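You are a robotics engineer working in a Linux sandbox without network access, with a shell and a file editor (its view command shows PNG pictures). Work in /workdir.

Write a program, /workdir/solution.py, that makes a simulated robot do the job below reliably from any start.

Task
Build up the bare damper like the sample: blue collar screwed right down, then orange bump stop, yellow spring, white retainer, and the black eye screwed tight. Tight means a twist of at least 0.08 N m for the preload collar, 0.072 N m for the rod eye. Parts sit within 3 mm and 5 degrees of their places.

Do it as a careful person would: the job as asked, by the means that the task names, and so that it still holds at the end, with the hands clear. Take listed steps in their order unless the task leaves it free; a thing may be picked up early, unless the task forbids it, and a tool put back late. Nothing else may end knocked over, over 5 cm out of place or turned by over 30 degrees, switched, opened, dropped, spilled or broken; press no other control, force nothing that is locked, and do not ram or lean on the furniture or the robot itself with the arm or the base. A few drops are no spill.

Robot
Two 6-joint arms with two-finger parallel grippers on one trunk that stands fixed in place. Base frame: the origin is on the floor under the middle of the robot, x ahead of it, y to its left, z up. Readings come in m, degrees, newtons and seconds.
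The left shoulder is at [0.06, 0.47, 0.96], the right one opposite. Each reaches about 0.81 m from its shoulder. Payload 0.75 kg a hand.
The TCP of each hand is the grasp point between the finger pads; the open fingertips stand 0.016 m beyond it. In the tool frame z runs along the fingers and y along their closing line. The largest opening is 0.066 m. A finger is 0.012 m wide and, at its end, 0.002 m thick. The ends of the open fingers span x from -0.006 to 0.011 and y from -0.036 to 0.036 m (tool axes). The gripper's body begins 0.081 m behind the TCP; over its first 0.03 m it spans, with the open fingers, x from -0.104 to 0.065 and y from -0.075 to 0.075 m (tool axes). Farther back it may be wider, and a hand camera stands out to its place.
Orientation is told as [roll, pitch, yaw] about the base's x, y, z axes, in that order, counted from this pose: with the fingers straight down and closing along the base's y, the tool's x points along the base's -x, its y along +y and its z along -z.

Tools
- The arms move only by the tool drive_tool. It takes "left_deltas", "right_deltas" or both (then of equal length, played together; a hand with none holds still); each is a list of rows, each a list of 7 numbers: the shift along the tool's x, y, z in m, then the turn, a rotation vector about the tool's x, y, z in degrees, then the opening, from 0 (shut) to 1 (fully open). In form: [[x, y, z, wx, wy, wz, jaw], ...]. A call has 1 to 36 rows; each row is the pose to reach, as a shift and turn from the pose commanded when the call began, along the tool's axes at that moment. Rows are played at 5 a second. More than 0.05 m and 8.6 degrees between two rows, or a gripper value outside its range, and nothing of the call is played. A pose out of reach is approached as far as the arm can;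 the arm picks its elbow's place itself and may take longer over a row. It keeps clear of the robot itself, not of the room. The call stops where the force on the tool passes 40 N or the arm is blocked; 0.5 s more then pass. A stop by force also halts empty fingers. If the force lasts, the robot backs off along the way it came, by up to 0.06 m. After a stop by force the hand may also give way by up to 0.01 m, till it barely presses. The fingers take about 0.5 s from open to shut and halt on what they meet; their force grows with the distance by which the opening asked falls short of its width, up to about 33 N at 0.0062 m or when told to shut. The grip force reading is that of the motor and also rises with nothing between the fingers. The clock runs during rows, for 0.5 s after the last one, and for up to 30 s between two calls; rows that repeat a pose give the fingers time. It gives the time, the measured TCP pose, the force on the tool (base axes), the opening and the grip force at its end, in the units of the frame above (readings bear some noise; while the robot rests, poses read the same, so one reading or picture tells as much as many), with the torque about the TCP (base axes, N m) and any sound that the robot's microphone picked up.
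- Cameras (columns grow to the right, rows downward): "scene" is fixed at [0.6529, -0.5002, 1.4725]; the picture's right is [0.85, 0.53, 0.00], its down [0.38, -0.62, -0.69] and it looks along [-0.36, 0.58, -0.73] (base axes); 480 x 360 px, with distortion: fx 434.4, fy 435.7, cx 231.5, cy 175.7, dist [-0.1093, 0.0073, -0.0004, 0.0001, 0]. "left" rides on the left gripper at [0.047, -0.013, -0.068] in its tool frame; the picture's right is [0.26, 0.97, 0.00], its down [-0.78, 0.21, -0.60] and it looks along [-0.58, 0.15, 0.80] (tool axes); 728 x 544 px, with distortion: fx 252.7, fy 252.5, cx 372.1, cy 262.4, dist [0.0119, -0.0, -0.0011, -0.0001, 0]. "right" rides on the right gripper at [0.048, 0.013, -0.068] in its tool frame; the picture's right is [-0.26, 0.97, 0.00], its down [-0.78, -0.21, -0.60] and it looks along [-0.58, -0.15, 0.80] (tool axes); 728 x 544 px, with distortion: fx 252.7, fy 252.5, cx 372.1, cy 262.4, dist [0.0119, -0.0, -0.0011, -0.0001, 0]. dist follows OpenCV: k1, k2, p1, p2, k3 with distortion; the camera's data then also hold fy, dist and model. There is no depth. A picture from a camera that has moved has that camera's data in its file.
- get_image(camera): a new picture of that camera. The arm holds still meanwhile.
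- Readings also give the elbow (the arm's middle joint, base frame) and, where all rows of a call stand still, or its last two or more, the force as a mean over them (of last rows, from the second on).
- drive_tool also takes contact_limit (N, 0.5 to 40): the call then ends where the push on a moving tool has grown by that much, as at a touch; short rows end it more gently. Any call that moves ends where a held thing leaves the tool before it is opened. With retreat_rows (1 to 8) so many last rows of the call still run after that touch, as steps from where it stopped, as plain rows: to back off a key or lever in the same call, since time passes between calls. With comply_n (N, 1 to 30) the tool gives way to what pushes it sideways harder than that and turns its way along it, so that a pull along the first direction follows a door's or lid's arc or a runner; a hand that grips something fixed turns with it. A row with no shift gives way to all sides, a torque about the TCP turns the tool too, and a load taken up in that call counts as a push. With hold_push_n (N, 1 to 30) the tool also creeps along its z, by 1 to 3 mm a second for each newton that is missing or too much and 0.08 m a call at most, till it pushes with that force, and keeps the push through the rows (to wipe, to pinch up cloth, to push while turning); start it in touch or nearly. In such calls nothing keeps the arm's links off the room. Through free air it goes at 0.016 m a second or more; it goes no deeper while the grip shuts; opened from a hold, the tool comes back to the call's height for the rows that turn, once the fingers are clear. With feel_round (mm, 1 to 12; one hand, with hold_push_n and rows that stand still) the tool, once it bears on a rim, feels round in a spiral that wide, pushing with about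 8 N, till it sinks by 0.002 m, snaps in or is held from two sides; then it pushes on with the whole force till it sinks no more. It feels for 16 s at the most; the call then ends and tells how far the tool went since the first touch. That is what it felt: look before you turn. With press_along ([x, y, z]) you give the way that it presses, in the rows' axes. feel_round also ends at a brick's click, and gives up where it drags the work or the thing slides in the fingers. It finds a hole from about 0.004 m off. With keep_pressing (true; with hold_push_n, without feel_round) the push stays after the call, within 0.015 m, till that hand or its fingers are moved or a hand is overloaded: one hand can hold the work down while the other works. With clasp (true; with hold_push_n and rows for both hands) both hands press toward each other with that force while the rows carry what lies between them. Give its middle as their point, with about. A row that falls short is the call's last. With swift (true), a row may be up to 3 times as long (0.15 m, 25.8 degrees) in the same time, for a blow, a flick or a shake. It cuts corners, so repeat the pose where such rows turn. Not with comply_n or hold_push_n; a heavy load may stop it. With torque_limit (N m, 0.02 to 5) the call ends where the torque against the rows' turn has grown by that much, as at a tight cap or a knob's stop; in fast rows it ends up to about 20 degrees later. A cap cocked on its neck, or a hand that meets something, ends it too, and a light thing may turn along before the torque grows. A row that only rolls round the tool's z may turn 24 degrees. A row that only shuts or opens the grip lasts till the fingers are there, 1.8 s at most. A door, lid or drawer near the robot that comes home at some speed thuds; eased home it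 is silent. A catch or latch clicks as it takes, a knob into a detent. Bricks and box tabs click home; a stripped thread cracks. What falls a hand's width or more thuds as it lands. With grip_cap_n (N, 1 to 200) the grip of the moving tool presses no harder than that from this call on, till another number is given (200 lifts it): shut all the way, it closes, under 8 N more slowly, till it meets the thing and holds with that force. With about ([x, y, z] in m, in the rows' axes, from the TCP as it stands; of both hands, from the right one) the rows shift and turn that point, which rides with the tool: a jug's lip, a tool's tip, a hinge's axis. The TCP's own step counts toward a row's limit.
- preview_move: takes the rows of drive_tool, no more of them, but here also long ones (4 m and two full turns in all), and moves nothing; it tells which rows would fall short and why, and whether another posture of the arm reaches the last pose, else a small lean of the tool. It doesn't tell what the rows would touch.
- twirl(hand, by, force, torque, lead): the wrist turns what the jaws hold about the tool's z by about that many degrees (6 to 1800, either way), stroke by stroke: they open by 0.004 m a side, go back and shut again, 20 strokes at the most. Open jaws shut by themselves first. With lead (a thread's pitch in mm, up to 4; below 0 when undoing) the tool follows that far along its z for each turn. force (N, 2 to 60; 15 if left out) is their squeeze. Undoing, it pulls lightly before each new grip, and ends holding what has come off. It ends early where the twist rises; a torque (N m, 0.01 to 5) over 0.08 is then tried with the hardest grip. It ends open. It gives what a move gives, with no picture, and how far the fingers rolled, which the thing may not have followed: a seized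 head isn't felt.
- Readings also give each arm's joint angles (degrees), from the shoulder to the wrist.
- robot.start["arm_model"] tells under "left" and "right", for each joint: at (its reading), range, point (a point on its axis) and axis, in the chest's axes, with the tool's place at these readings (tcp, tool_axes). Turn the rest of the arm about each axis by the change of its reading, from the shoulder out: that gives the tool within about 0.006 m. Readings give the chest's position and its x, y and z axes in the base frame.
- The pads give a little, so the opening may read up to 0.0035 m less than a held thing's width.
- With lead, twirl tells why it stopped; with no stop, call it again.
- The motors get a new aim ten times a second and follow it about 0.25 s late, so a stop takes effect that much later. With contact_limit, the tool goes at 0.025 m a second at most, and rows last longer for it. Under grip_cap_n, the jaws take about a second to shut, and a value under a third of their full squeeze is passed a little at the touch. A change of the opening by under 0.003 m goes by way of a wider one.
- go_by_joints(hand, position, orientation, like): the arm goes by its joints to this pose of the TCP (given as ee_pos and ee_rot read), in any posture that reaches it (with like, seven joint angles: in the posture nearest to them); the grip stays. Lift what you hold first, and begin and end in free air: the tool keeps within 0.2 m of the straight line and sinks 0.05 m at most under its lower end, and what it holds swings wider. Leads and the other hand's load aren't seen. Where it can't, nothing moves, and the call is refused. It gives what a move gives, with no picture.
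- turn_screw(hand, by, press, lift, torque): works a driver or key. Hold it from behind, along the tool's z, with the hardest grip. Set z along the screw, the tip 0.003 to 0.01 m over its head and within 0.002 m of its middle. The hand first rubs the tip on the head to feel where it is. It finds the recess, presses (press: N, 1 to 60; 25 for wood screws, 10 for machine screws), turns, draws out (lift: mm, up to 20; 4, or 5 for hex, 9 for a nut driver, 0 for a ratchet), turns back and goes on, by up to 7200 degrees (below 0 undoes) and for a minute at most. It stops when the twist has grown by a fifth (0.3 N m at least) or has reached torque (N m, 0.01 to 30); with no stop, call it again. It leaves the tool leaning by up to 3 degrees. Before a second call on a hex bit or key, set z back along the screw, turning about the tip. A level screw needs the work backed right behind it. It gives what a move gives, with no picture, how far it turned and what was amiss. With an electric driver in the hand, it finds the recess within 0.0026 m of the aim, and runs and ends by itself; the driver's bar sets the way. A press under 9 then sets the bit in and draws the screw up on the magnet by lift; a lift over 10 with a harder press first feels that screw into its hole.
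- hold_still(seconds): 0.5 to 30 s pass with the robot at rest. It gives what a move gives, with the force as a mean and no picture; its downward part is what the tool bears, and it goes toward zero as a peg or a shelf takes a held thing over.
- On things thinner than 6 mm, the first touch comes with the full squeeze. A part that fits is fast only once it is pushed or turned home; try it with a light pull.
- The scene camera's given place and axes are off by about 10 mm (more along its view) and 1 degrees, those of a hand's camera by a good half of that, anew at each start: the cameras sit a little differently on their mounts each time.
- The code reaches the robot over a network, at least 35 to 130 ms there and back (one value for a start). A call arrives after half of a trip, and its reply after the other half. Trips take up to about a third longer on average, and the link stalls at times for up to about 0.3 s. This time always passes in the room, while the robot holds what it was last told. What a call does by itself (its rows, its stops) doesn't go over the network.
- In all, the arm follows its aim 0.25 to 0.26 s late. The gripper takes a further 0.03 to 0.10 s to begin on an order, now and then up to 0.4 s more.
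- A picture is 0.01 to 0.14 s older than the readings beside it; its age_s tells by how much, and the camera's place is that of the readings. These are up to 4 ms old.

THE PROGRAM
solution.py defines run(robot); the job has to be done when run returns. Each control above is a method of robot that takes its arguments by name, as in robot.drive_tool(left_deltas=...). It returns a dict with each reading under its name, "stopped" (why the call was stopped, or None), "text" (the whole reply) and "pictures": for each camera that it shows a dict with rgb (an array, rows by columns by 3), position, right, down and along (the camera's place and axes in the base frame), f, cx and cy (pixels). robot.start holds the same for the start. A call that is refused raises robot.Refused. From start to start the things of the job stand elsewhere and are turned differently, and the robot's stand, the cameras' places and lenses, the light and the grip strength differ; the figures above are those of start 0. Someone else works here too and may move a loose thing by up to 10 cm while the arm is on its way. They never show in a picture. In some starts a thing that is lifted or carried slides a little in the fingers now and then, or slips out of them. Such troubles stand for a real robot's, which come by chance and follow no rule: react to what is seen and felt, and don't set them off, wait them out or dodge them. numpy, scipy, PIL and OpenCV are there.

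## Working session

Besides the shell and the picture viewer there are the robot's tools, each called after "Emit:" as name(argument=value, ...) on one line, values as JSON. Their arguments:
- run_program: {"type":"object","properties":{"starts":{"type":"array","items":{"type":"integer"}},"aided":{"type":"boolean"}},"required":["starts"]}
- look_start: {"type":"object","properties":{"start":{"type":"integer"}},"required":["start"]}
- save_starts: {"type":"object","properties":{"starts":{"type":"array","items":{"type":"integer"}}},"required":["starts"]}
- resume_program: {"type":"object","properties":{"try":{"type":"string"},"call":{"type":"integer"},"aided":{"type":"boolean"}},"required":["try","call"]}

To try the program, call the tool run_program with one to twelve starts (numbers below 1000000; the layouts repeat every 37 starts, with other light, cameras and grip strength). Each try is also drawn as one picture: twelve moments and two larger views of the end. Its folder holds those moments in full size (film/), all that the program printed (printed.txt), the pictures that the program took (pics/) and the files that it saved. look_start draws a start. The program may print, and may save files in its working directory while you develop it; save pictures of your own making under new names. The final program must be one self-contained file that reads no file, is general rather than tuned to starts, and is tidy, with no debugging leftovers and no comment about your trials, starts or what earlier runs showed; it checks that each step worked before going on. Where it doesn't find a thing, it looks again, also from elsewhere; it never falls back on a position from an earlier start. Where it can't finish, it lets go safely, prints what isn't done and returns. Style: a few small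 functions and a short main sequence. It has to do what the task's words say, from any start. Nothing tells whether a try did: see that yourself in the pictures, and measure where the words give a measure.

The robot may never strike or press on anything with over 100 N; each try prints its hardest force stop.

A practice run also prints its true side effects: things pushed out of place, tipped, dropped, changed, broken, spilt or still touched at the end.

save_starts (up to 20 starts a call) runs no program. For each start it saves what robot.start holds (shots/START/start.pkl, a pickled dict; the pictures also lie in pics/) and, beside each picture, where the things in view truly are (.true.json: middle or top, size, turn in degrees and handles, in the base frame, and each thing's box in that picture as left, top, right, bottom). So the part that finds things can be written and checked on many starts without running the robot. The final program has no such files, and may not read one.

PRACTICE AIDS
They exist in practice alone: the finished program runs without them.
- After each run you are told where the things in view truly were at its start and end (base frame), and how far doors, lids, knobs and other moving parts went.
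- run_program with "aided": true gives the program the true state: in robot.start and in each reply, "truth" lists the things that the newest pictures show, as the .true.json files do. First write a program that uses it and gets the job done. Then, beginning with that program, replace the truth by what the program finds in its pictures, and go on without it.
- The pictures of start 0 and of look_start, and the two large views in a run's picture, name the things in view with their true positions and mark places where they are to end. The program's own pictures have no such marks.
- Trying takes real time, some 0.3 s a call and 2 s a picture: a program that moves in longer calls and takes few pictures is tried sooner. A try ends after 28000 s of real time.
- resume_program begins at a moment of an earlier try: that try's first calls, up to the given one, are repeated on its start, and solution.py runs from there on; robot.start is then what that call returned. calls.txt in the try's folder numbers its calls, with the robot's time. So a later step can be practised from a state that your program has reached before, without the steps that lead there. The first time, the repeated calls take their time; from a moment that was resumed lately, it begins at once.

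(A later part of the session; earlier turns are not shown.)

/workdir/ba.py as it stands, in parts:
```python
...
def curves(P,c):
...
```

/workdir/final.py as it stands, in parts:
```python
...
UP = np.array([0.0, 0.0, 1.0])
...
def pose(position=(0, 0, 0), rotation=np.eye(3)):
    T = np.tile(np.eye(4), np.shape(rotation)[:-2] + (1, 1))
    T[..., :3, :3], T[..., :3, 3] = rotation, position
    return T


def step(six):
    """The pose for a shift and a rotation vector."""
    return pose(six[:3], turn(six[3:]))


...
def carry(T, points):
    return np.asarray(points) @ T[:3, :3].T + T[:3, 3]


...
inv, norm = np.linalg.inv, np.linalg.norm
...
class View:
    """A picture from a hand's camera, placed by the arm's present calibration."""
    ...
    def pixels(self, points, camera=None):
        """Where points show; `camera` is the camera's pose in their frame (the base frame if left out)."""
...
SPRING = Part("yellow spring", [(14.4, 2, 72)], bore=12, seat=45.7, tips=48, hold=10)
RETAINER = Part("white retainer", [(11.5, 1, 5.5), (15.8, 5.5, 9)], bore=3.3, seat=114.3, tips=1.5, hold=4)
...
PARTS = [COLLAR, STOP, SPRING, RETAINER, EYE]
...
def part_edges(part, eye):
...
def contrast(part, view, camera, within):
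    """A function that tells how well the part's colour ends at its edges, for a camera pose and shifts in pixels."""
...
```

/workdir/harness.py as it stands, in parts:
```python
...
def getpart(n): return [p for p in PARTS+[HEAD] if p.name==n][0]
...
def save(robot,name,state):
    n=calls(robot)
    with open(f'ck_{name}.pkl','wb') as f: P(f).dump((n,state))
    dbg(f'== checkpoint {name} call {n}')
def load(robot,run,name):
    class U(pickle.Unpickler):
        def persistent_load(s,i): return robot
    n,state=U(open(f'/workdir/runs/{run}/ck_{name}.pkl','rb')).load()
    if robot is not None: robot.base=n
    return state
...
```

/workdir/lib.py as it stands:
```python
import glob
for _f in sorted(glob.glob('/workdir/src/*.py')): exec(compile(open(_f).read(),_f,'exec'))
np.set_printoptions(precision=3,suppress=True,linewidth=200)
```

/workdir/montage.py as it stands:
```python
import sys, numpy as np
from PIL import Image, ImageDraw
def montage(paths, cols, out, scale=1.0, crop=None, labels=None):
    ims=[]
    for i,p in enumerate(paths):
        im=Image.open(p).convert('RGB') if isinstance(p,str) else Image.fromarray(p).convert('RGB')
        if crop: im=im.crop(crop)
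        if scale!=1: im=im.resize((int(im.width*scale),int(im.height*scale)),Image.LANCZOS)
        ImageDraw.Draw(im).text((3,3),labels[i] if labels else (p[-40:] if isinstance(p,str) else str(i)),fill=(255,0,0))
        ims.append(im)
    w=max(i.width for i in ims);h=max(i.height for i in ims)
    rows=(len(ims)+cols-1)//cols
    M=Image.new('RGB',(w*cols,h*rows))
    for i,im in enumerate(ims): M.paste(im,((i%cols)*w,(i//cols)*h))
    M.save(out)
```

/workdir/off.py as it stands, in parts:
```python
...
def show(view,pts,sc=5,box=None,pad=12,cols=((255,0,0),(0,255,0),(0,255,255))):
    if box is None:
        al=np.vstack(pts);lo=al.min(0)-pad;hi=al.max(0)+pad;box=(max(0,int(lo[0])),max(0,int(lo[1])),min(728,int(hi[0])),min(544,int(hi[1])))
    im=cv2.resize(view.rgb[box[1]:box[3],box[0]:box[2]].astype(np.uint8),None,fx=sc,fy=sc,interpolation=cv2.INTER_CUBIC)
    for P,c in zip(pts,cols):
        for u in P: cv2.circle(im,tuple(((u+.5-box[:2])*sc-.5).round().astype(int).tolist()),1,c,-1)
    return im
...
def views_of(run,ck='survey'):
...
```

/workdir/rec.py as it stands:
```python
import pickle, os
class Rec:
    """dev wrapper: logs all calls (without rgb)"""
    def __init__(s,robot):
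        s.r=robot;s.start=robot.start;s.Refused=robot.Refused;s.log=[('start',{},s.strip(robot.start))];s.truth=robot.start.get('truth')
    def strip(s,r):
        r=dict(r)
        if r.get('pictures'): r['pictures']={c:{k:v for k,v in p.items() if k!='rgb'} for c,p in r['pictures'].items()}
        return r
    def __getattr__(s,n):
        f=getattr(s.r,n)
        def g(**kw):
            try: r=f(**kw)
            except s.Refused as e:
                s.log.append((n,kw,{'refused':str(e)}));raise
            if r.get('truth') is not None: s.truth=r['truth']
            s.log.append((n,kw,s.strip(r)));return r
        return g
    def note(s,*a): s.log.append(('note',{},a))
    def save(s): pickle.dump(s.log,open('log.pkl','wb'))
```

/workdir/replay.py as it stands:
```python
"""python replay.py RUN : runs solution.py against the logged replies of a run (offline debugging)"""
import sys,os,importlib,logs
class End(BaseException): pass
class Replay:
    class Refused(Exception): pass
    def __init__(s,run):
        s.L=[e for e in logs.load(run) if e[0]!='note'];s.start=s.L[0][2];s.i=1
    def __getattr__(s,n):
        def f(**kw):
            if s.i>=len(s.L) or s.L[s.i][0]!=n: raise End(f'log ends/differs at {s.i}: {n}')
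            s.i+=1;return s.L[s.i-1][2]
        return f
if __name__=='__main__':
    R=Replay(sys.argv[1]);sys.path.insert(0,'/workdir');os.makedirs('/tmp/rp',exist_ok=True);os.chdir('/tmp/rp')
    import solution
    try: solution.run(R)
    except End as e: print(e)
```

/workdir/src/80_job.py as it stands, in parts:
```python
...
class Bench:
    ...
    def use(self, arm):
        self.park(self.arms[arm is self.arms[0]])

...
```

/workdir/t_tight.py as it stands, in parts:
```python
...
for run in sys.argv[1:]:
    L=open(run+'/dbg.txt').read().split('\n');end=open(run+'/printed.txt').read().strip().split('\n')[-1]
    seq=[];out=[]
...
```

```bash
cd /workdir && python - <<'E'
from PIL import Image
names=['284_right','289_right','311_right']
W=Image.new('RGB',(600*3,500))
for i,n in enumerate(names):
    W.paste(Image.open(f'runs/039_start211/pics/{n}.png').crop((315,180,435,280)).resize((600,500),Image.LANCZOS),(i*600,0))
W.save('/tmp/m.png')
E
cat harness.py; cat build.py; cat dev_solution.py
```

```text
"""dev harness: checkpoints for resume_program"""
import pickle,glob,os,sys,traceback,time
import lib
from lib import *
from rec import Rec
def getpart(n): return [p for p in PARTS+[HEAD] if p.name==n][0]
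Part.__reduce__=lambda s:(getpart,(s.name,))
class P(pickle.Pickler):
    def persistent_id(s,o): return 'robot' if isinstance(o,Rec) else None
def calls(robot): return robot.base+len([e for e in robot.log if e[0] not in('note','start') and 'refused' not in e[2]])
def dbg(*a,**k):
    with open('dbg.txt','a') as f: print(*a,file=f,**k)
if "runs" in os.getcwd() or os.path.basename(sys.argv[0]) in ("replay.py",) or not os.path.basename(sys.argv[0]).startswith(("t_","-")): lib.print=dbg
def save(robot,name,state):
    n=calls(robot)
    with open(f'ck_{name}.pkl','wb') as f: P(f).dump((n,state))
    dbg(f'== checkpoint {name} call {n}')
def load(robot,run,name):
    class U(pickle.Unpickler):
        def persistent_load(s,i): return robot
    n,state=U(open(f'/workdir/runs/{run}/ck_{name}.pkl','rb')).load()
    if robot is not None: robot.base=n
    return state
def wrap(f):
    def run(robot):
        robot=Rec(robot);robot.base=0
        def TRUTH(part,place=None):
            t=tr(robot,TN[part.name])
            if not t: return 'T?'
            if place is None: return f"T{np.round(np.array(t['centre'])*1000).astype(int)} y{t['yaw']:.0f} t{t['tilt']}"
            if sys._getframe(1).f_code.co_name=='pick': lib.GAUGE[part.name]=carry(place,(0.037 if part is SPRING else part.height/2)*UP)-t['centre']
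            return f"E{((carry(place,(0.037 if part is SPRING else part.height/2)*UP)-t['centre'])*1000).round(1)} t{t['tilt']}/{np.degrees(np.arccos(min(1,place[2,2]))):.0f}"
        lib.TRUTH=TRUTH
        lib.CHECK=lambda n,state:save(robot,n,state)
        def EVENT(part,trouble):
            last=[e for e in robot.log if e[0]=='drive_tool' and 'time' in e[2]][-1]
            h='left' if 'left_deltas' in last[1] else 'right'
            m=f"!! call {calls(robot)} {part.name}: {trouble} hand z{last[2][h+'_ee_pos'][2]} {TRUTH(part)}";print(m);dbg(m)
        lib.EVENT=EVENT
        try: f(robot)
        except Exception as e: dbg(traceback.format_exc());print(repr(e))
        robot.save()
        print(' | '.join(p.name.split()[-1]+' '+TRUTH(p) for p in PARTS))
    return run
def tr(robot,name):
    for t in robot.truth or []:
        if t['name']==name: return t
TN={'blue collar':'preload collar','orange bump stop':'bump stop','yellow spring':'coil spring','white retainer':'spring retainer','black rod eye':'rod eye'}
def tell(robot,part,label=''):
    t=tr(robot,TN[part.name])
    print('  TRUTH',label,part.name,t and {k:t[k] for k in('centre','yaw','tilt','foot_top_z')})
_drive=Arm.play
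def drive(s,aims,*a,**k):
    q0,a0=s.q.copy(),s.aim.copy()
    r=_drive(s,aims,*a,**k)
    if isinstance(s.robot,Rec): s.robot.note('drive',s.name,a0,np.array(aims),q0,s.q.copy(),(lambda m,h:np.array([m-s.q-h,m-s.q+h]))(*s.slack(s.q)))
    return r
Arm.play=drive
lib.EXTRA=0
_look=Hold.look
def look(s):
    robot=s.arm.robot;before=s.seat.copy();view=_look(s)
    if isinstance(robot,Rec):
        if not hasattr(s,'first'): s.first=before
        with open('looks.pkl','ab') as f: pickle.dump(dict(n=calls(robot),part=s.part.name,before=before,after=s.seat.copy(),first=s.first,tool=s.arm.tool,truth=tr(robot,TN[s.part.name]),gauge=lib.GAUGE.get(s.part.name),lean=s.lean),f)
    return view
Hold.look=look
lib.GAUGE={}
"""python build.py [out] : concatenates src/*.py without the dev lines"""
import glob,sys
text=''.join(l for f in sorted(glob.glob('/workdir/src/*.py')) for l in open(f) if not l.rstrip().endswith('# dev'))
out=sys.argv[1] if len(sys.argv)>1 else '/workdir/final.py'
open(out,'w').write(text);compile(text,out,'exec');print(out,text.count('\n'),'lines')
import sys
sys.path.insert(0,'/workdir')
import harness

run=harness.wrap(harness.lib.run)
```

View /tmp/m.png

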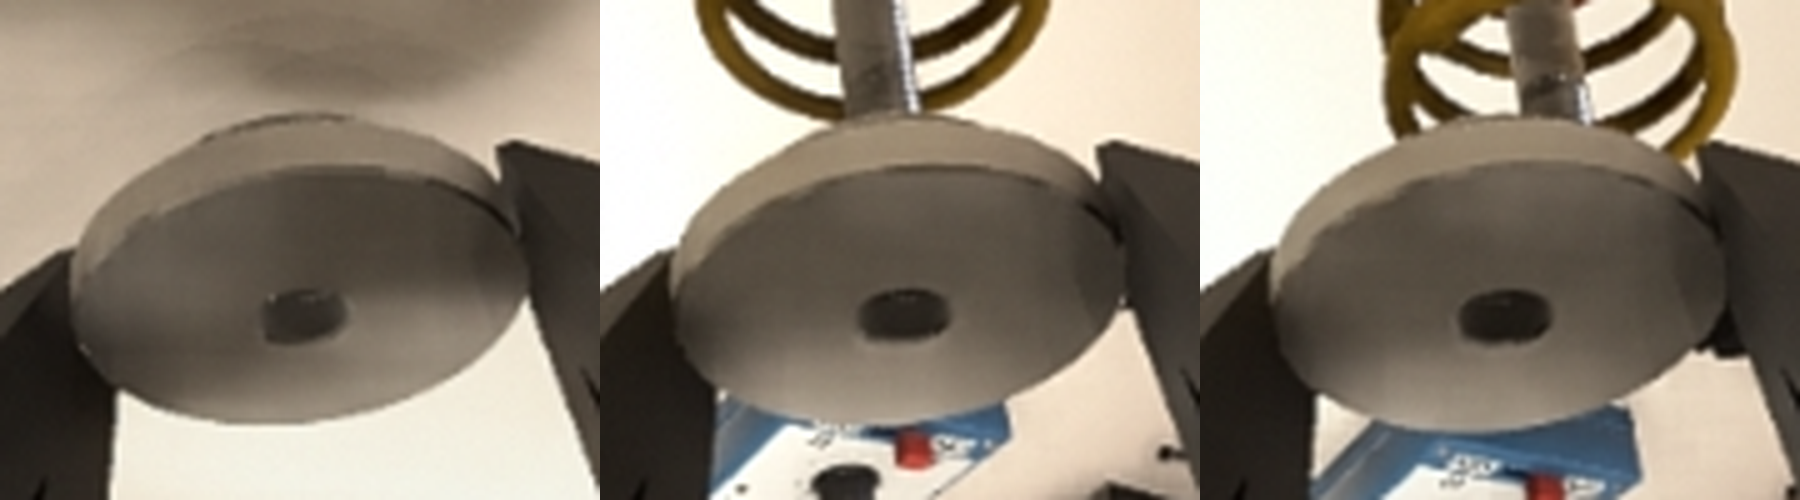

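```bash
cd /workdir && for r in runs/0{2[2-9],3}*; do [ -f $r/printed.txt ] && grep -H -E '^!!|^Stopped' $r/printed.txt | sed 's/runs\///; s/\/printed.txt//' | cut -c1-170; done | awk -F: '{c[$1]++; if (c[$1]<=3) print}' | head -90; ls runs | cut -c1-3 | uniq -c | tail -20 | tr '\n' ';'
```

```text
025_start11:!! call 135 blue collar: it is not in the fingers hand z0.8168 T[485  10 791] y79 t0
025_start11:!! call 289 white retainer: it is not where it was hand z0.798 T[ 414 -112  754] y57 t0
025_start4:!! call 269 black rod eye: it is not in the fingers hand z0.9053 T[543 145 757] y52 t89
025_start4:!! call 312 black rod eye: it is not in the fingers hand z0.8962 T[543 145 757] y52 t89
025_start4:!! call 355 black rod eye: it is not in the fingers hand z0.8969 T[543 145 757] y52 t89
025_start6:!! call 42 blue collar: it is not where it was hand z0.791 T[ 571 -102  754] y-165 t0
025_start8:!! call 159 orange bump stop: the hand met something hand z0.7648 T[294  52 756] y118 t0
026_start10:!! call 190 yellow spring: it slid in the fingers hand z0.8128 T[402 -53 787] y-101 t0
026_start10:!! call 247 yellow spring: it slid in the fingers hand z0.8312 T[402 -54 787] y-101 t0
026_start10:!! call 334 white retainer: it is not where it was hand z0.7991 T[ 308 -288  754] y-152 t0
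026_start14:!! call 244 black rod eye: it is not where it was hand z0.7943 T[ 286 -112  765] y158 t0
026_start2:!! call 199 orange bump stop: the hand met something hand z0.7709 T[360 106 756] y-28 t0
026_start2:!! call 385 white retainer: it slipped out of the fingers hand z0.9227 T[602  56 754] y-11 t180
026_start2:!! call 420 white retainer: no hand can bring it to the damper hand z0.9507 T[602  56 754] y-11 t180
026_start30:!! call 191 orange bump stop: the hand met something hand z0.8857 T[435  10 874] y95 t1
026_start33:!! call 41 blue collar: it is not where it was hand z0.7999 T[481  42 754] y118 t0
026_start4:!! call 154 orange bump stop: it is not in the fingers hand z0.8681 T[435 -90 875] y89 t3
026_start4:!! call 197 orange bump stop: it is not in the fingers hand z0.8572 T[435 -90 874] y89 t3
026_start4:!! call 242 orange bump stop: it is not in the fingers hand z0.8656 T[435 -90 874] y89 t1
026_start6:!! call 233 yellow spring: it slid in the fingers hand z0.8308 T[464   4 787] y109 t0
026_start6:!! call 296 yellow spring: it slid in the fingers hand z0.8276 T[460   2 787] y109 t0
027_start15:!! call 41 blue collar: it is not where it was hand z0.7955 T[374 134 754] y174 t0
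027_start15:!! call 314 black rod eye: it is not where it was hand z0.8031 T[ 324 -121  765] y113 t0
027_start15:!! call 358 black rod eye: it is not where it was hand z0.782 T[ 324 -121  765] y113 t0
027_start16:!! call 40 blue collar: it is not where it was hand z0.7994 T[378 107 754] y-22 t0
027_start16:!! call 343 black rod eye: it is not where it was hand z0.8037 T[386 -22 765] y23 t0
027_start16:!! call 385 black rod eye: it is not where it was hand z0.8043 T[386 -22 765] y23 t0
027_start18:!! call 143 orange bump stop: it is not where it was hand z0.795 T[346 138 756] y86 t0
027_start2:!! call 181 orange bump stop: it is not where it was hand z0.8003 T[451 143 756] y-9 t0
027_start2:!! call 254 orange bump stop: it is not in the fingers hand z0.8654 T[485  10 844] y21 t0
027_start23:!! call 250 white retainer: it is not where it was hand z0.7972 T[ 463 -236  754] y151 t0
027_start23:!! call 337 white retainer: it is not in the fingers hand z0.7918 T[ 262 -184  754] y-126 t0
030_start38:!! call 180 yellow spring: it slid in the fingers hand z0.8315 T[484 153 787] y-38 t0
030_start38:!! call 266 white retainer: it is not where it was hand z0.7949 T[322  22 754] y42 t0
030_start46:!! call 230 white retainer: it is not where it was hand z0.7916 T[ 434 -186  754] y-1 t0
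030_start54:!! call 40 blue collar: it is not where it was hand z0.7947 T[590 157 754] y76 t0
033_start68:!! call 41 blue collar: it is not where it was hand z0.7938 T[431 -34 754] y22 t0
033_start68:!! call 217 yellow spring: it slid in the fingers hand z0.8285 T[506 128 787] y83 t0
033_start72:!! call 41 blue collar: it is not where it was hand z0.7915 T[417 -39 754] y-107 t0
033_start73:!! call 403 black rod eye: it does not get tight hand z0.9131 T[ 435 -140  889] y151 t0
034_start39:!! call 202 orange bump stop: the hand met something hand z0.7707 T[359 104 756] y-28 t0
034_start39:!! call 319 white retainer: it is not where it was hand z0.7983 T[419 -20 754] y-23 t0
034_start73:!! call 208 white retainer: it is not where it was hand z0.7956 T[ 357 -291  754] y80 t0
034_start77:!! call 42 blue collar: it is not where it was hand z0.7976 T[514  44 754] y-33 t0
034_start77:!! call 433 black rod eye: it slipped out of the fingers hand z0.9115 T[435 -90 889] y-91 t0
034_start77:!! call 521 black rod eye: it slipped out of the fingers hand z0.9106 T[435 -90 889] y-98 t0
034_start78:!! call 394 black rod eye: it slipped out of the fingers hand z0.9082 T[435 -90 889] y-56 t0
035_start82:!! call 40 blue collar: it is not where it was hand z0.7986 T[409 154 754] y127 t0
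035_start83:!! call 363 white retainer: it does not come down to its seat hand z0.8888 T[485 -40 870] y-135 t0
035_start84:!! call 135 orange bump stop: it is not where it was hand z0.7925 T[299 -21 756] y156 t0
035_start85:!! call 191 yellow spring: it slid in the fingers hand z0.8349 T[398 214 787] y128 t0
036_start87:!! call 252 white retainer: it is not where it was hand z0.799 T[ 628 -191  754] y116 t0
036_start87:!! call 297 white retainer: it is not where it was hand z0.7725 T[ 630 -195  754] y114 t0
036_start87:!! call 342 white retainer: it is not where it was hand z0.7764 T[ 628 -200  754] y114 t0
036_start90:!! call 40 blue collar: it is not where it was hand z0.8001 T[406 112 754] y-25 t0
037_start87:!! call 41 blue collar: it is not where it was hand z0.794 T[457 103 754] y-34 t0
037_start97:!! call 54 blue collar: it slipped out of the fingers hand z0.9424 T[583 -99 756] y73 t178
037_start97:!! call 317 blue collar: it does not get tight hand z0.8086 T[ 385 -191  791] y-155 t180
037_start97:!! call 430 blue collar: it does not get tight hand z0.8079 T[ 386 -190  791] y-126 t179
037_start98:!! call 41 blue collar: it is not where it was hand z0.798 T[323 -43 754] y-152 t0
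039_start211:Stopped: the white retainer could not be put on. Not done: white retainer, black rod eye.
      1 020;      1 021;      6 022;      1 023;      2 024;      8 025;      8 026;      8 027;      1 028;      4 029;      8 030;      2 031;      1 032;      8 033;      8 034;      8 035;      8 036;      8 037;      8 038;      8 039;
```

```bash
cd /workdir && cat > solution.py <<'E'
def run(robot):
    print(robot.start["text"][:1500])
    print([t for t in robot.start.get("truth", []) if "retainer" in t["name"]])
    r = robot.get_image(camera="right")
    print([t for t in r.get("truth", []) if "retainer" in t["name"]])
E
```

```text
(no output)
```

Emit:
resume_program(try="039_start211", call=275, aided=true)

```text
start 211: the program ran to its end; ended at 550 s after 1 calls; force stops 0; side effects: dp spring is still touched; picture: runs/040_start211/film.png
truly, at the start (base frame, m): bump stop middle [0.349, 0.142, 0.756], turned -134.0 degrees; coil spring middle [0.392, 0.102, 0.787], turned -80.0 degrees; spring retainer middle [0.447, -0.148, 0.754], turned -3.0 degrees; preload collar middle [0.489, 0.117, 0.754], turned 145.0 degrees; rod eye middle [0.345, -0.061, 0.765], turned -64.0 degrees; narrow model wheel middle [0.625, -0.135, 0.771], turned -40.0 degrees; hub carrier middle [0.617, 0.139, 0.766], turned -120.0 degrees; hub carrier middle [0.618, 0.186, 0.766], turned -70.0 degrees; model shock absorber middle [0.617, 0.085, 0.757], turned -90.0 degrees; model shock absorber middle [0.617, 0.05, 0.757], turned -90.0 degrees; wide model wheel middle [0.63, -0.24, 0.776], turned -90.0 degrees; shock absorber rod middle [0.642, 0.085, 0.757], slid to -0.0 (shut 0.0, open 0.011); shock absorber rod middle [0.642, 0.05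, 0.757], slid to -0.0 (shut 0.0, open 0.011); tester switch middle [0.69, 0.11, 0.78], slid to 0.0 (shut 0.0, open 0.01)
truly, at the end (base frame, m): bump stop middle [0.485, -0.04, 0.844], turned -47.0 degrees; coil spring middle [0.484, -0.04, 0.833], turned -94.0 degrees; spring retainer middle [0.542, -0.162, 0.754], turned 50.0 degrees; preload collar middle [0.485, -0.04, 0.791], turned 106.0 degrees; rod eye middle [0.345, -0.061, 0.765], turned -64.0 degrees; narrow model wheel middle [0.625, -0.135, 0.771], turned -40.0 degrees; model shock absorber middle [0.617, 0.05, 0.757], turned -90.0 degrees; shock absorber rod middle [0.642, 0.05, 0.757], slid to -0.0 (shut 0.0, open 0.011); model shock absorber middle [0.617, 0.085, 0.757], turned -90.0 degrees; shock absorber rod middle [0.642, 0.085, 0.757], slid to -0.0 (shut 0.0, open 0.011); hub carrier middle [0.617, 0.139, 0.766], turned -120.0 degrees; wide model wheel middle [0.63, -0.24, 0.776], turned -90.0 degrees; tester switch middle [0.69, 0.11, 0.78], slid to 0.0 (shut 0.0, open 0.01); narrow model wheel middle [0.73, -0.135, 0.771], turned -15.0 degrees; hub carrier middle [0.618, 0.186, 0.766], turned -70.0 degrees; tester knob middle [0.72, 0.105, 0.782], turned to 45.0 degrees (shut 0.0, open 135.0)
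truly, parts that move: shock absorber rod slides from 0 (shut) to 11 (open) mm: -0 at the start, -0 to -0 on the way, -0 at the end; tester switch slides from 0 (shut) to 10 (open) mm: 0 at the start, 0 to 0 on the way, 0 at the end; tester knob turns from 0 (shut) to 135 (open) degrees: 45 at the start, 45 to 45 on the way, 45 at the end; servo arm turns from -70 (shut) to 70 (open) degrees: 20 at the start, 20 to 20 on the way, 20 at the end; top desk cabinet drawer slides from 0 (shut) to 315 (open) mm: 0 at the start, 0 to 0 on the way, 0 at the end; second desk cabinet drawer slides from 0 (shut) to 315 (open) mm: 0 at the start, 0 to 0 on the way, 0 at the end
time: 549.8
left_ee_pos: [0.2498, 0.3767, 1.0496]
left_ee_rot: [-2.8, -0.6, 2.2]
left_ft_force: [0.6, -0.5, -0.3]
left_mean force: [0.42, -0.13, -0.12]
left_moment: [0.01, 0.01, 0.02]
left_grip_width: 0.0295
left_gripper_force: 0.0
left_joint angles: [24.0, -29.3, 0.0, 119.6, 2.2, 87.9, 26.2]
left_elbow: [-0.0266, 0.51, 1.2496]
right_ee_pos: [0.4729, -0.0436, 0.8892]
right_ee_rot: [-0.4, -23.2, 47.0]
right_ft_force: [0.3, 0.7, 4.1]
right_mean force: [2.47, 0.2, 15.04]
right_moment: [-0.2, 0.15, -0.03]
right_grip_width: 0.0001
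right_gripper_force: 26.1
right_joint angles: [45.9, 37.2, 0.0, 70.3, 0.0, 49.4, -1.0]
right_elbow: [0.2192, -0.3034, 1.1614]
right joints allow a turn about the tool's z of: [170.0, -170.0]
chest position: [-0.0001, -0.0, 0.96]
chest axes: [[1.0, 0.0, 0.0001], [0.0, 1.0, 0.0], [-0.0001, 0.0, 1.0]]
heard: thud
stopped in row 3 (right hand): the held thing left the tool; the commanded pose is now the measured one
[{'name': 'spring retainer', 'centre': [0.542, -0.162, 0.754], 'size': [0.031, 0.031, 0.009], 'yaw': 50.0, 'tilt': 0, 'foot_top_z': [0.75, 0.759]}]
[{'name': 'spring retainer', 'centre': [0.542, -0.162, 0.754], 'size': [0.031, 0.031, 0.009], 'yaw': 50.0, 'tilt': 0, 'foot_top_z': [0.75, 0.759]}]
```

Emit:
resume_program(try="039_start211", call=274, aided=true)

```text
start 211: the program ran to its end; ended at 548 s after 1 calls; force stops 0; side effects: dp perch is still touched; dp perch does not stay where it was left; picture: runs/041_start211/film.png
truly, at the start (base frame, m): bump stop middle [0.349, 0.142, 0.756], turned -134.0 degrees; coil spring middle [0.392, 0.102, 0.787], turned -80.0 degrees; spring retainer middle [0.447, -0.148, 0.754], turned -3.0 degrees; preload collar middle [0.489, 0.117, 0.754], turned 145.0 degrees; rod eye middle [0.345, -0.061, 0.765], turned -64.0 degrees; narrow model wheel middle [0.625, -0.135, 0.771], turned -40.0 degrees; hub carrier middle [0.617, 0.139, 0.766], turned -120.0 degrees; hub carrier middle [0.618, 0.186, 0.766], turned -70.0 degrees; model shock absorber middle [0.617, 0.085, 0.757], turned -90.0 degrees; model shock absorber middle [0.617, 0.05, 0.757], turned -90.0 degrees; wide model wheel middle [0.63, -0.24, 0.776], turned -90.0 degrees; shock absorber rod middle [0.642, 0.085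, 0.757], slid to -0.0 (shut 0.0, open 0.011); shock absorber rod middle [0.642, 0.05, 0.757], slid to -0.0 (shut 0.0, open 0.011); tester switch middle [0.69, 0.11, 0.78], slid to 0.0 (shut 0.0, open 0.01)
truly, at the end (base frame, m): bump stop middle [0.485, -0.04, 0.844], turned -47.0 degrees; coil spring middle [0.485, -0.039, 0.833], turned -94.0 degrees; spring retainer middle [0.488, -0.045, 0.888], turned 17.0 degrees; preload collar middle [0.485, -0.04, 0.791], turned 106.0 degrees; rod eye middle [0.345, -0.061, 0.765], turned -64.0 degrees; narrow model wheel middle [0.625, -0.135, 0.771], turned -40.0 degrees; model shock absorber middle [0.617, 0.05, 0.757], turned -90.0 degrees; shock absorber rod middle [0.642, 0.05, 0.757], slid to -0.0 (shut 0.0, open 0.011); model shock absorber middle [0.617, 0.085, 0.757], turned -90.0 degrees; shock absorber rod middle [0.642, 0.085, 0.757], slid to -0.0 (shut 0.0, open 0.011); hub carrier middle [0.617, 0.139, 0.766], turned -120.0 degrees; wide model wheel middle [0.63, -0.24, 0.776], turned -90.0 degrees; tester switch middle [0.69, 0.11, 0.78], slid to 0.0 (shut 0.0, open 0.01); narrow model wheel middle [0.73, -0.135, 0.771], turned -15.0 degrees; hub carrier middle [0.618, 0.186, 0.766], turned -70.0 degrees; tester knob middle [0.72, 0.105, 0.782], turned to 45.0 degrees (shut 0.0, open 135.0)
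truly, parts that move: shock absorber rod slides from 0 (shut) to 11 (open) mm: -0 at the start, -0 to -0 on the way, -0 at the end; tester switch slides from 0 (shut) to 10 (open) mm: 0 at the start, 0 to 0 on the way, 0 at the end; tester knob turns from 0 (shut) to 135 (open) degrees: 45 at the start, 45 to 45 on the way, 45 at the end; servo arm turns from -70 (shut) to 70 (open) degrees: 20 at the start, 20 to 20 on the way, 20 at the end; top desk cabinet drawer slides from 0 (shut) to 315 (open) mm: 0 at the start, 0 to 0 on the way, 0 at the end; second desk cabinet drawer slides from 0 (shut) to 315 (open) mm: 0 at the start, 0 to 0 on the way, 0 at the end
time: 548.2
left_ee_pos: [0.2498, 0.3767, 1.0496]
left_ee_rot: [-2.8, -0.6, 2.2]
left_ft_force: [0.6, -0.5, -0.3]
left_mean force: [0.44, -0.13, -0.11]
left_moment: [0.01, 0.01, 0.02]
left_grip_width: 0.0295
left_gripper_force: 0.0
left_joint angles: [24.0, -29.3, 0.0, 119.6, 2.2, 87.9, 26.2]
left_elbow: [-0.0266, 0.51, 1.2496]
right_ee_pos: [0.4844, -0.0447, 0.9028]
right_ee_rot: [-0.9, -25.1, 46.7]
right_ft_force: [7.8, 4.6, 20.4]
right_mean force: [8.56, 5.45, 20.38]
right_moment: [-0.01, 0.15, -0.04]
right_grip_width: 0.0307
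right_gripper_force: 33.3
right_joint angles: [45.1, 36.7, 0.0, 68.9, -0.3, 49.3, -1.2]
right_elbow: [0.2202, -0.3064, 1.1634]
right joints allow a turn about the tool's z of: [170.0, -170.0]
chest position: [-0.0002, -0.0, 0.96]
chest axes: [[1.0, 0.0, 0.0002], [0.0, 1.0, 0.0], [-0.0002, 0.0, 1.0]]
[{'name': 'spring retainer', 'centre': [0.488, -0.045, 0.888], 'size': [0.031, 0.031, 0.009], 'yaw': 17.0, 'tilt': 3, 'foot_top_z': [0.883, 0.893]}]
[{'name': 'spring retainer', 'centre': [0.488, -0.045, 0.888], 'size': [0.031, 0.031, 0.009], 'yaw': 17.0, 'tilt': 3, 'foot_top_z': [0.883, 0.893]}]
```

```bash
cd /workdir && cp dev_solution.py solution.py
```

```text
(no output)
```

Emit:
run_program(starts=[211], aided=true)

```text
start 211: the program ran to its end; ended at 822 s after 408 calls; force stops 0; side effects: none; picture: runs/042_start211/film.png
truly, at the start (base frame, m): bump stop middle [0.349, 0.142, 0.756], turned -134.0 degrees; coil spring middle [0.392, 0.102, 0.787], turned -80.0 degrees; spring retainer middle [0.447, -0.148, 0.754], turned -3.0 degrees; preload collar middle [0.489, 0.117, 0.754], turned 145.0 degrees; rod eye middle [0.345, -0.061, 0.765], turned -64.0 degrees; narrow model wheel middle [0.625, -0.135, 0.771], turned -40.0 degrees; hub carrier middle [0.617, 0.139, 0.766], turned -120.0 degrees; hub carrier middle [0.618, 0.186, 0.766], turned -70.0 degrees; model shock absorber middle [0.617, 0.085, 0.757], turned -90.0 degrees; model shock absorber middle [0.617, 0.05, 0.757], turned -90.0 degrees; wide model wheel middle [0.63, -0.24, 0.776], turned -90.0 degrees; shock absorber rod middle [0.642, 0.085, 0.757], slid to -0.0 (shut 0.0, open 0.011); shock absorber rod middle [0.642, 0.05, 0.757], slid to -0.0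 (shut 0.0, open 0.011); tester switch middle [0.69, 0.11, 0.78], slid to 0.0 (shut 0.0, open 0.01)
truly, at the end (base frame, m): bump stop middle [0.485, -0.04, 0.844], turned -56.0 degrees; coil spring middle [0.484, -0.041, 0.833], turned -87.0 degrees; spring retainer middle [0.485, -0.04, 0.869], turned 45.0 degrees; preload collar middle [0.485, -0.04, 0.791], turned 107.0 degrees; rod eye middle [0.485, -0.04, 0.889], turned 97.0 degrees; cooling head middle [0.46, -0.455, 0.764], turned -90.0 degrees; silencer middle [0.565, -0.428, 0.757], turned -90.0 degrees
truly, parts that move: shock absorber rod slides from 0 (shut) to 11 (open) mm: -0 at the start, -0 to -0 on the way, -0 at the end; tester switch slides from 0 (shut) to 10 (open) mm: 0 at the start, 0 to 0 on the way, 0 at the end; tester knob turns from 0 (shut) to 135 (open) degrees: 45 at the start, 45 to 45 on the way, 45 at the end; servo arm turns from -70 (shut) to 70 (open) degrees: 20 at the start, 20 to 20 on the way, 20 at the end; top desk cabinet drawer slides from 0 (shut) to 315 (open) mm: 0 at the start, 0 to 0 on the way, 0 at the end
collar T[485 -40 791] y107 t0 | stop T[485 -40 844] y-56 t0 | spring T[484 -41 833] y-87 t0 | retainer T[485 -40 869] y45 t0 | eye T[485 -40 889] y97 t0
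```

```bash
cd /workdir && cp good_038.py solution.py; grep -v -E 'stroke|stock' runs/042_start211/dbg.txt | sed -n '/white retainer plan/,/black rod eye plan/p' | cut -c1-170; cat rec.py; cat logs.py | head -40
```

```text
white retainer plan 0.19 right 25 25 [-24. 116.]
  place [0.91] E[-6.5  0.5  1.1] t0/0
  place [0.91 0.73] E[-5.7  0.7 -0.5] t0/0
  place [0.91 0.73 0.75] E[-5.9  0.7 -0.3] t0/0
  grip [ 0.1 -0.3  0.3  5.1 -6.9 -0.4] 0.0306
  in hand 6.7 [-0.2 -0.7  6.8] 7.1 E[-6.6  0.7  5.9] t0/0
  in hand -6.8 [-0.3  0.5 -6.6] 0.5 E[-7.1  1.  -0.6] t0/0
  peck [0. 0.] [  1.7   0.2 141.7] [  0.6  -0.2 132.6]
  peck [0. 0.] [  1.7   0.2 141.7] [ -0.5   0.2 126.6]
  sway 0.5 [ -1.1   0.4 123.2] T[485 -40 878] y17 t1
  twist [  0.5   1.7 119.4] [-10.9, -8.0, 3.5] T[485 -40 875] y47 t0 T[486 -41 833] y-94 t0
  twist [  1.2   0.4 114.2] [-10.3, -12.3, 2.3] T[485 -40 870] y-13 t0 T[486 -40 833] y-102 t0
  twist [  0.5   0.9 114.7] [-10.1, -6.9, 0.7] T[485 -40 870] y47 t1 T[484 -41 833] y-86 t0
  seen True -0.3 0.4 T[485 -40 870] y47 t0
black rod eye plan 0.92 right 25 131 [-24. 116.]
import pickle, os
class Rec:
    """dev wrapper: logs all calls (without rgb)"""
    def __init__(s,robot):
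        s.r=robot;s.start=robot.start;s.Refused=robot.Refused;s.log=[('start',{},s.strip(robot.start))];s.truth=robot.start.get('truth')
    def strip(s,r):
        r=dict(r)
        if r.get('pictures'): r['pictures']={c:{k:v for k,v in p.items() if k!='rgb'} for c,p in r['pictures'].items()}
        return r
    def __getattr__(s,n):
        f=getattr(s.r,n)
        def g(**kw):
            try: r=f(**kw)
            except s.Refused as e:
                s.log.append((n,kw,{'refused':str(e)}));raise
            if r.get('truth') is not None: s.truth=r['truth']
            s.log.append((n,kw,s.strip(r)));return r
        return g
    def note(s,*a): s.log.append(('note',{},a))
    def save(s): pickle.dump(s.log,open('log.pkl','wb'))
import pickle,glob,numpy as np
from PIL import Image
np.set_printoptions(precision=3,suppress=True,linewidth=200)
def load(run):
    """list of (name,kw,reply) with rgb restored"""
    L=pickle.load(open(f'/workdir/runs/{run}/log.pkl','rb'))
    files=[f for f in sorted(glob.glob(f'/workdir/runs/{run}/pics/*.png'),key=lambda f:int(f.split('/')[-1].split('_')[0])) if not f.split('/')[-1].startswith('000')]
    G=[e for e in L if e[0]=='get_image'];files=files[len(files)-len(G):]
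    for e,f in zip(G,files):
        c=e[1]['camera'];assert c in f
        e[2]['pictures'][c]['rgb']=np.array(Image.open(f).convert('RGB'));e[2]['file']=f
    return L
def shots(L):
    last=L[0][2];out=[]
    for n,kw,r in L:
        if n=='get_image': out.append((kw['camera'],last,r['pictures'][kw['camera']],r.get('truth')))
        elif n!='note' and 'time' in r: last=r
    return out
SURVEY=[f'008_start{i}' for i in [0,1,2,3,5,7,9,17,20,28]]
```

```bash
cd /workdir && cat > t_slides.py <<'E'
import glob,pickle,sys,numpy as np
import harness
from lib import *
rows=[]
for run in sorted(glob.glob('runs/0[3-9]*')):
    try: f=open(run+'/looks.pkl','rb')
    except: continue
    while True:
        try: d=pickle.load(f)
        except EOFError: break
        part=harness.getpart(d['part'])
        if d['truth'] is None or d['gauge'] is None: continue
        mid=(0.037 if part is SPRING else part.height/2)*UP
        e=lambda seat:(carry(d['tool']@seat,mid)-d['truth']['centre']-d['gauge'])*1000
        change=((d['after'][:3,3]-d['before'][:3,3])@d['after'][:3,:3]*1000)[2]
        rows.append((run[5:],d['n'],part.name,change,e(d['before'])[2],e(d['after'])[2],d['truth']['tilt']))
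print(len(rows))
for p in PARTS:
    r=[x for x in rows if x[2]==p.name]
    a=np.array([x[5] for x in r]);print(p.name,len(r),'after err pct',np.percentile(a,[1,10,50,90,99]).round(1))
for x in rows:
    if abs(x[3])>2 or abs(x[5])>3: print(x[0],x[1],x[2],'change %.1f before %.1f after %.1f tilt %d'%x[3:])
E
python t_slides.py
```

```text
676
blue collar 161 after err pct [-1.4 -0.9 -0.4  0.4  1.1]
orange bump stop 104 after err pct [-2.  -1.  -0.2  0.6  2.2]
yellow spring 197 after err pct [-3.4 -1.2 -0.1  1.   2.1]
white retainer 109 after err pct [-1.7 -1.2 -0.4  0.2  0.7]
black rod eye 105 after err pct [-1.8 -1.2 -0.   0.8  1.4]
030_start40 175 yellow spring change -7.7 before 0.0 after -7.7 tilt 0
030_start40 179 yellow spring change 6.6 before -7.8 after -1.2 tilt 1
030_start40 181 yellow spring change 2.0 before -0.7 after 1.3 tilt 0
030_start46 323 black rod eye change 2.5 before -1.8 after 0.7 tilt 0
030_start57 192 yellow spring change -0.7 before -2.5 after -3.2 tilt 0
030_start65 191 yellow spring change 1.0 before 2.7 after 3.8 tilt 2
030_start66 253 white retainer change -3.8 before 2.9 after -1.0 tilt 2
033_start57 185 yellow spring change -1.7 before -1.8 after -3.4 tilt 0
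033_start57 192 yellow spring change -0.4 before -3.1 after -3.5 tilt 0
033_start68 181 orange bump stop change -3.0 before 0.1 after -2.9 tilt 1
033_start68 186 orange bump stop change 3.0 before -0.7 after 2.3 tilt 0
033_start68 304 yellow spring change -2.0 before 0.5 after -1.6 tilt 1
033_start69 142 orange bump stop change 2.1 before -2.3 after -0.2 tilt 2
033_start71 186 yellow spring change 2.5 before -1.1 after 1.4 tilt 0
033_start72 230 yellow spring change -3.8 before 3.7 after -0.1 tilt 0
034_start39 295 yellow spring change -3.0 before 4.2 after 1.2 tilt 0
034_start77 299 white retainer change -2.7 before 2.0 after -0.7 tilt 1
034_start78 209 yellow spring change -5.4 before 3.5 after -1.9 tilt 0
035_start80 211 yellow spring change -2.7 before 5.7 after 3.0 tilt 1
035_start80 213 yellow spring change -2.8 before 2.7 after -0.1 tilt 0
035_start81 149 orange bump stop change 2.1 before -2.3 after -0.2 tilt 2
035_start82 324 black rod eye change 1.4 before 2.0 after 3.3 tilt 1
036_start90 101 blue collar change 4.4 before -4.7 after -0.3 tilt 1
036_start94 167 orange bump stop change 2.3 before -3.0 after -0.7 tilt 1
037_start96 219 yellow spring change 2.0 before 0.1 after 2.1 tilt 0
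042_start211 247 white retainer change 6.8 before -0.6 after 6.2 tilt 0
042_start211 252 white retainer change -6.6 before 6.3 after -0.3 tilt 0
```

```bash
cd /workdir && ls t_*.py | tr '\n' ' '; cat off.py; cat replay.py; cat lib.py; sed -n 1,60p t_slide*.py | head -120
```

```text
t_back.py t_band.py t_band2.py t_cal.py t_clutter.py t_col.py t_dims.py t_drift.py t_dump.py t_epi.py t_epi2.py t_est.py t_est0.py t_est3.py t_est4.py t_est5.py t_est_data.py t_ext.py t_eye.py t_eyeturn.py t_find.py t_finger.py t_hand.py t_hand2.py t_head.py t_j7.py t_lag.py t_lag2.py t_log.py t_look.py t_look2.py t_mem.py t_ortho.py t_phase.py t_pickfit.py t_picks.py t_plan.py t_plan2.py t_plan3.py t_rel.py t_rel2.py t_ret.py t_ret2.py t_ret3.py t_rod.py t_rod2.py t_sight.py t_slide.py t_slides.py t_spring.py t_stats.py t_stock.py t_survey.py t_sweep.py t_tau.py t_tau2.py t_tight.py t_tmp.py t_total.py t_truth.py t_v.py from lib import *
import logs,time,pickle,sys
from montage import montage
class Fake:
    def __init__(s,start): s.start=start
def replay(run):
    L=logs.load(run);R=Fake(L[0][2]);arms=[Arm(R,'right'),Arm(R,'left')];vs=[]
    for h,r,p,t in logs.shots(L):
        a=arms[h=='left'];a.read(r);v=View(a,p);v.truth=t;vs.append(v)
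    return L,arms,vs
def u8(im): return (np.clip(im*215,0,255)).astype(np.uint8)
def show(view,pts,sc=5,box=None,pad=12,cols=((255,0,0),(0,255,0),(0,255,255))):
    if box is None:
        al=np.vstack(pts);lo=al.min(0)-pad;hi=al.max(0)+pad;box=(max(0,int(lo[0])),max(0,int(lo[1])),min(728,int(hi[0])),min(544,int(hi[1])))
    im=cv2.resize(view.rgb[box[1]:box[3],box[0]:box[2]].astype(np.uint8),None,fx=sc,fy=sc,interpolation=cv2.INTER_CUBIC)
    for P,c in zip(pts,cols):
        for u in P: cv2.circle(im,tuple(((u+.5-box[:2])*sc-.5).round().astype(int).tolist()),1,c,-1)
    return im
def pe(e): return f'{np.degrees(e[:6]).round(2)} {(e[6:9]*1000).round(1)} {np.degrees(e[9:]).round(2)}'
def views_of(run,ck='survey'):
    "bench at a checkpoint and all views of the run (calibrated), each with .n (call number), .truth, .file"
    import harness
    b=harness.load(None,run,ck);L=logs.load(run);vs=[];last=L[0][2];n=0
    for name,kw,r in L[1:]:
        if name=='note': continue
        n+=1
        if name=='get_image':
            a=b.arms[kw['camera']=='left'];a.read(last);v=View(a,r['pictures'][kw['camera']]);v.n=n;v.truth={t['name']:t for t in r.get('truth') or []};v.file=r['file'];vs.append(v)
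        elif 'time' in r: last=r
    return b,vs
"""python replay.py RUN : runs solution.py against the logged replies of a run (offline debugging)"""
import sys,os,importlib,logs
class End(BaseException): pass
class Replay:
    class Refused(Exception): pass
    def __init__(s,run):
        s.L=[e for e in logs.load(run) if e[0]!='note'];s.start=s.L[0][2];s.i=1
    def __getattr__(s,n):
        def f(**kw):
            if s.i>=len(s.L) or s.L[s.i][0]!=n: raise End(f'log ends/differs at {s.i}: {n}')
            s.i+=1;return s.L[s.i-1][2]
        return f
if __name__=='__main__':
    R=Replay(sys.argv[1]);sys.path.insert(0,'/workdir');os.makedirs('/tmp/rp',exist_ok=True);os.chdir('/tmp/rp')
    import solution
    try: solution.run(R)
    except End as e: print(e)
import glob
for _f in sorted(glob.glob('/workdir/src/*.py')): exec(compile(open(_f).read(),_f,'exec'))
np.set_printoptions(precision=3,suppress=True,linewidth=200)
import sys,logs,glob,numpy as np
from scipy.spatial.transform import Rotation
np.set_printoptions(precision=1,suppress=True,linewidth=220)
N=['preload collar','bump stop','coil spring','spring retainer','rod eye']
def show(run,a,b,name):
    L=[e for e in logs.pickle.load(open(f'runs/{run}/log.pkl','rb'))[1:] if e[0]!='note']
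    for i in range(a-1,b):
        n,kw,r=L[i]
        if n!='drive_tool' or 'time' not in r: continue
        h='left' if 'left_deltas' in kw else 'right';T={t['name']:t for t in r.get('truth') or []}.get(name)
        if T: print(i+1,r['time'],len(kw[h+'_deltas']),'hand',np.array(r[h+'_ee_pos'])*1000,'part-hand',(np.array(T['centre'])-r[h+'_ee_pos'])*1000,T['yaw'],T['tilt'],r[h+'_grip_width'],r[h+'_gripper_force'],r.get('sound',''),(r['stopped'] or '')[:60])
show('025_start10',161,168,N[2]);print();show('025_start8',135,143,N[1]);print();show('022_start0',43,52,N[0]);print();show('025_start0',215,232,N[2])
import glob,pickle,sys,numpy as np
import harness
from lib import *
rows=[]
for run in sorted(glob.glob('runs/0[3-9]*')):
    try: f=open(run+'/looks.pkl','rb')
    except: continue
    while True:
        try: d=pickle.load(f)
        except EOFError: break
        part=harness.getpart(d['part'])
        if d['truth'] is None or d['gauge'] is None: continue
        mid=(0.037 if part is SPRING else part.height/2)*UP
        e=lambda seat:(carry(d['tool']@seat,mid)-d['truth']['centre']-d['gauge'])*1000
        change=((d['after'][:3,3]-d['before'][:3,3])@d['after'][:3,:3]*1000)[2]
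        rows.append((run[5:],d['n'],part.name,change,e(d['before'])[2],e(d['after'])[2],d['truth']['tilt']))
print(len(rows))
for p in PARTS:
    r=[x for x in rows if x[2]==p.name]
    a=np.array([x[5] for x in r]);print(p.name,len(r),'after err pct',np.percentile(a,[1,10,50,90,99]).round(1))
for x in rows:
    if abs(x[3])>2 or abs(x[5])>3: print(x[0],x[1],x[2],'change %.1f before %.1f after %.1f tilt %d'%x[3:])
```

```bash
cd /workdir && cat > t_curve.py <<'E'
"""collect slide curves of all logged looks -> /tmp/curves.pkl"""
import glob,pickle,sys,numpy as np
import harness
from off import *
out=[]
for run in sorted(glob.glob('runs/0[3-9]*')):
    try: f=open(run+'/looks.pkl','rb')
    except: continue
    ds=[]
    while True:
        try: ds.append(pickle.load(f))
        except EOFError: break
    try: b,vs=views_of(run[5:])
    except Exception as e: print(run,repr(e)[:80]);continue
    byn={v.n:v for v in vs}
    for d in ds:
        part=harness.getpart(d['part'])
        if d['truth'] is None or d['gauge'] is None or d['n'] not in byn: continue
        v=byn[d['n']]
        mid=(0.037 if part is SPRING else part.height/2)*UP
        e=(carry(d['tool']@d['before'],mid)-d['truth']['centre']-d['gauge'])*1000
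        v.arm=type('A',(),{})();a=b.arms['left' in v.file];v.arm.errors=a.errors;v.arm.name=a.name
        out.append(dict(run=run[5:],n=d['n'],part=part.name,file=v.file,before=d['before'],after=d['after'],first=d['first'],err=e[2],mount=v.seat@step(a.errors[6:]),width=v.width,seat=v.seat,errors=a.errors.copy(),focus=v.focus,centre=v.centre,dist=v.dist,white=v.white,lean=d['lean']))
pickle.dump(out,open('/tmp/looks.pkl','wb'));print(len(out))
E
time python t_curve.py
```

```text
676
real	1m4.017s
user	0m56.875s
sys	0m4.060s
```

```bash
cd /workdir && cat > lk.py <<'E'
import pickle,harness
from off import *
from PIL import Image
D=pickle.load(open('/tmp/looks.pkl','rb'))
class A: pass
def view(d):
    v=View.__new__(View);v.arm=A();v.arm.errors=d['errors']
    for k in('seat','focus','centre','dist','white','width'): setattr(v,k,d[k])
    v.rgb=np.array(Image.open(d['file']).convert('RGB'));return v
def curve(d,seat=None):
    part=harness.getpart(d['part']);v=view(d);camera=inv(d['before'] if seat is None else seat)@v.mount
    scores,rises=contrast(part,v,camera,0.02),np.arange(-0.012,0.012,0.0005)
    return rises,np.array([steps[0]@abs(normals[:,1]) for steps,normals in (scores(pose(-r*UP)@camera) for r in rises)])
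E
python - <<'E'
import sys;sys.argv=['t_x']
from lk import *
import matplotlib;matplotlib.use('Agg');import matplotlib.pyplot as plt
fig,ax=plt.subplots(2,3,figsize=(18,10));ax=ax.ravel()
for k,p in enumerate(PARTS):
    for d in [d for d in D if d['part']==p.name][::1 if p is RETAINER else 2]:
        r,c=curve(d);bad=d['run']=='042_start211'
        ax[k].plot(r*1000+d['err'],c,'r' if bad else 'k',alpha=1 if bad else .2)
    ax[k].set_title(p.name);ax[k].grid()
d=[d for d in D if d['run']=='042_start211' and d['part']==RETAINER.name][0];v=view(d)
P=[v.pixels(part_edges(RETAINER,(inv(s)@v.mount)[:3,3])[:,:3],inv(s)@v.mount) for s in (d['before'],d['after'])]
ax[5].imshow(show(v,P));plt.tight_layout();plt.savefig('/tmp/m.png',dpi=80)
E
```

```text
Traceback (most recent call last):
  File "<stdin>", line 3, in <module>
ModuleNotFoundError: No module named 'matplotlib'
```

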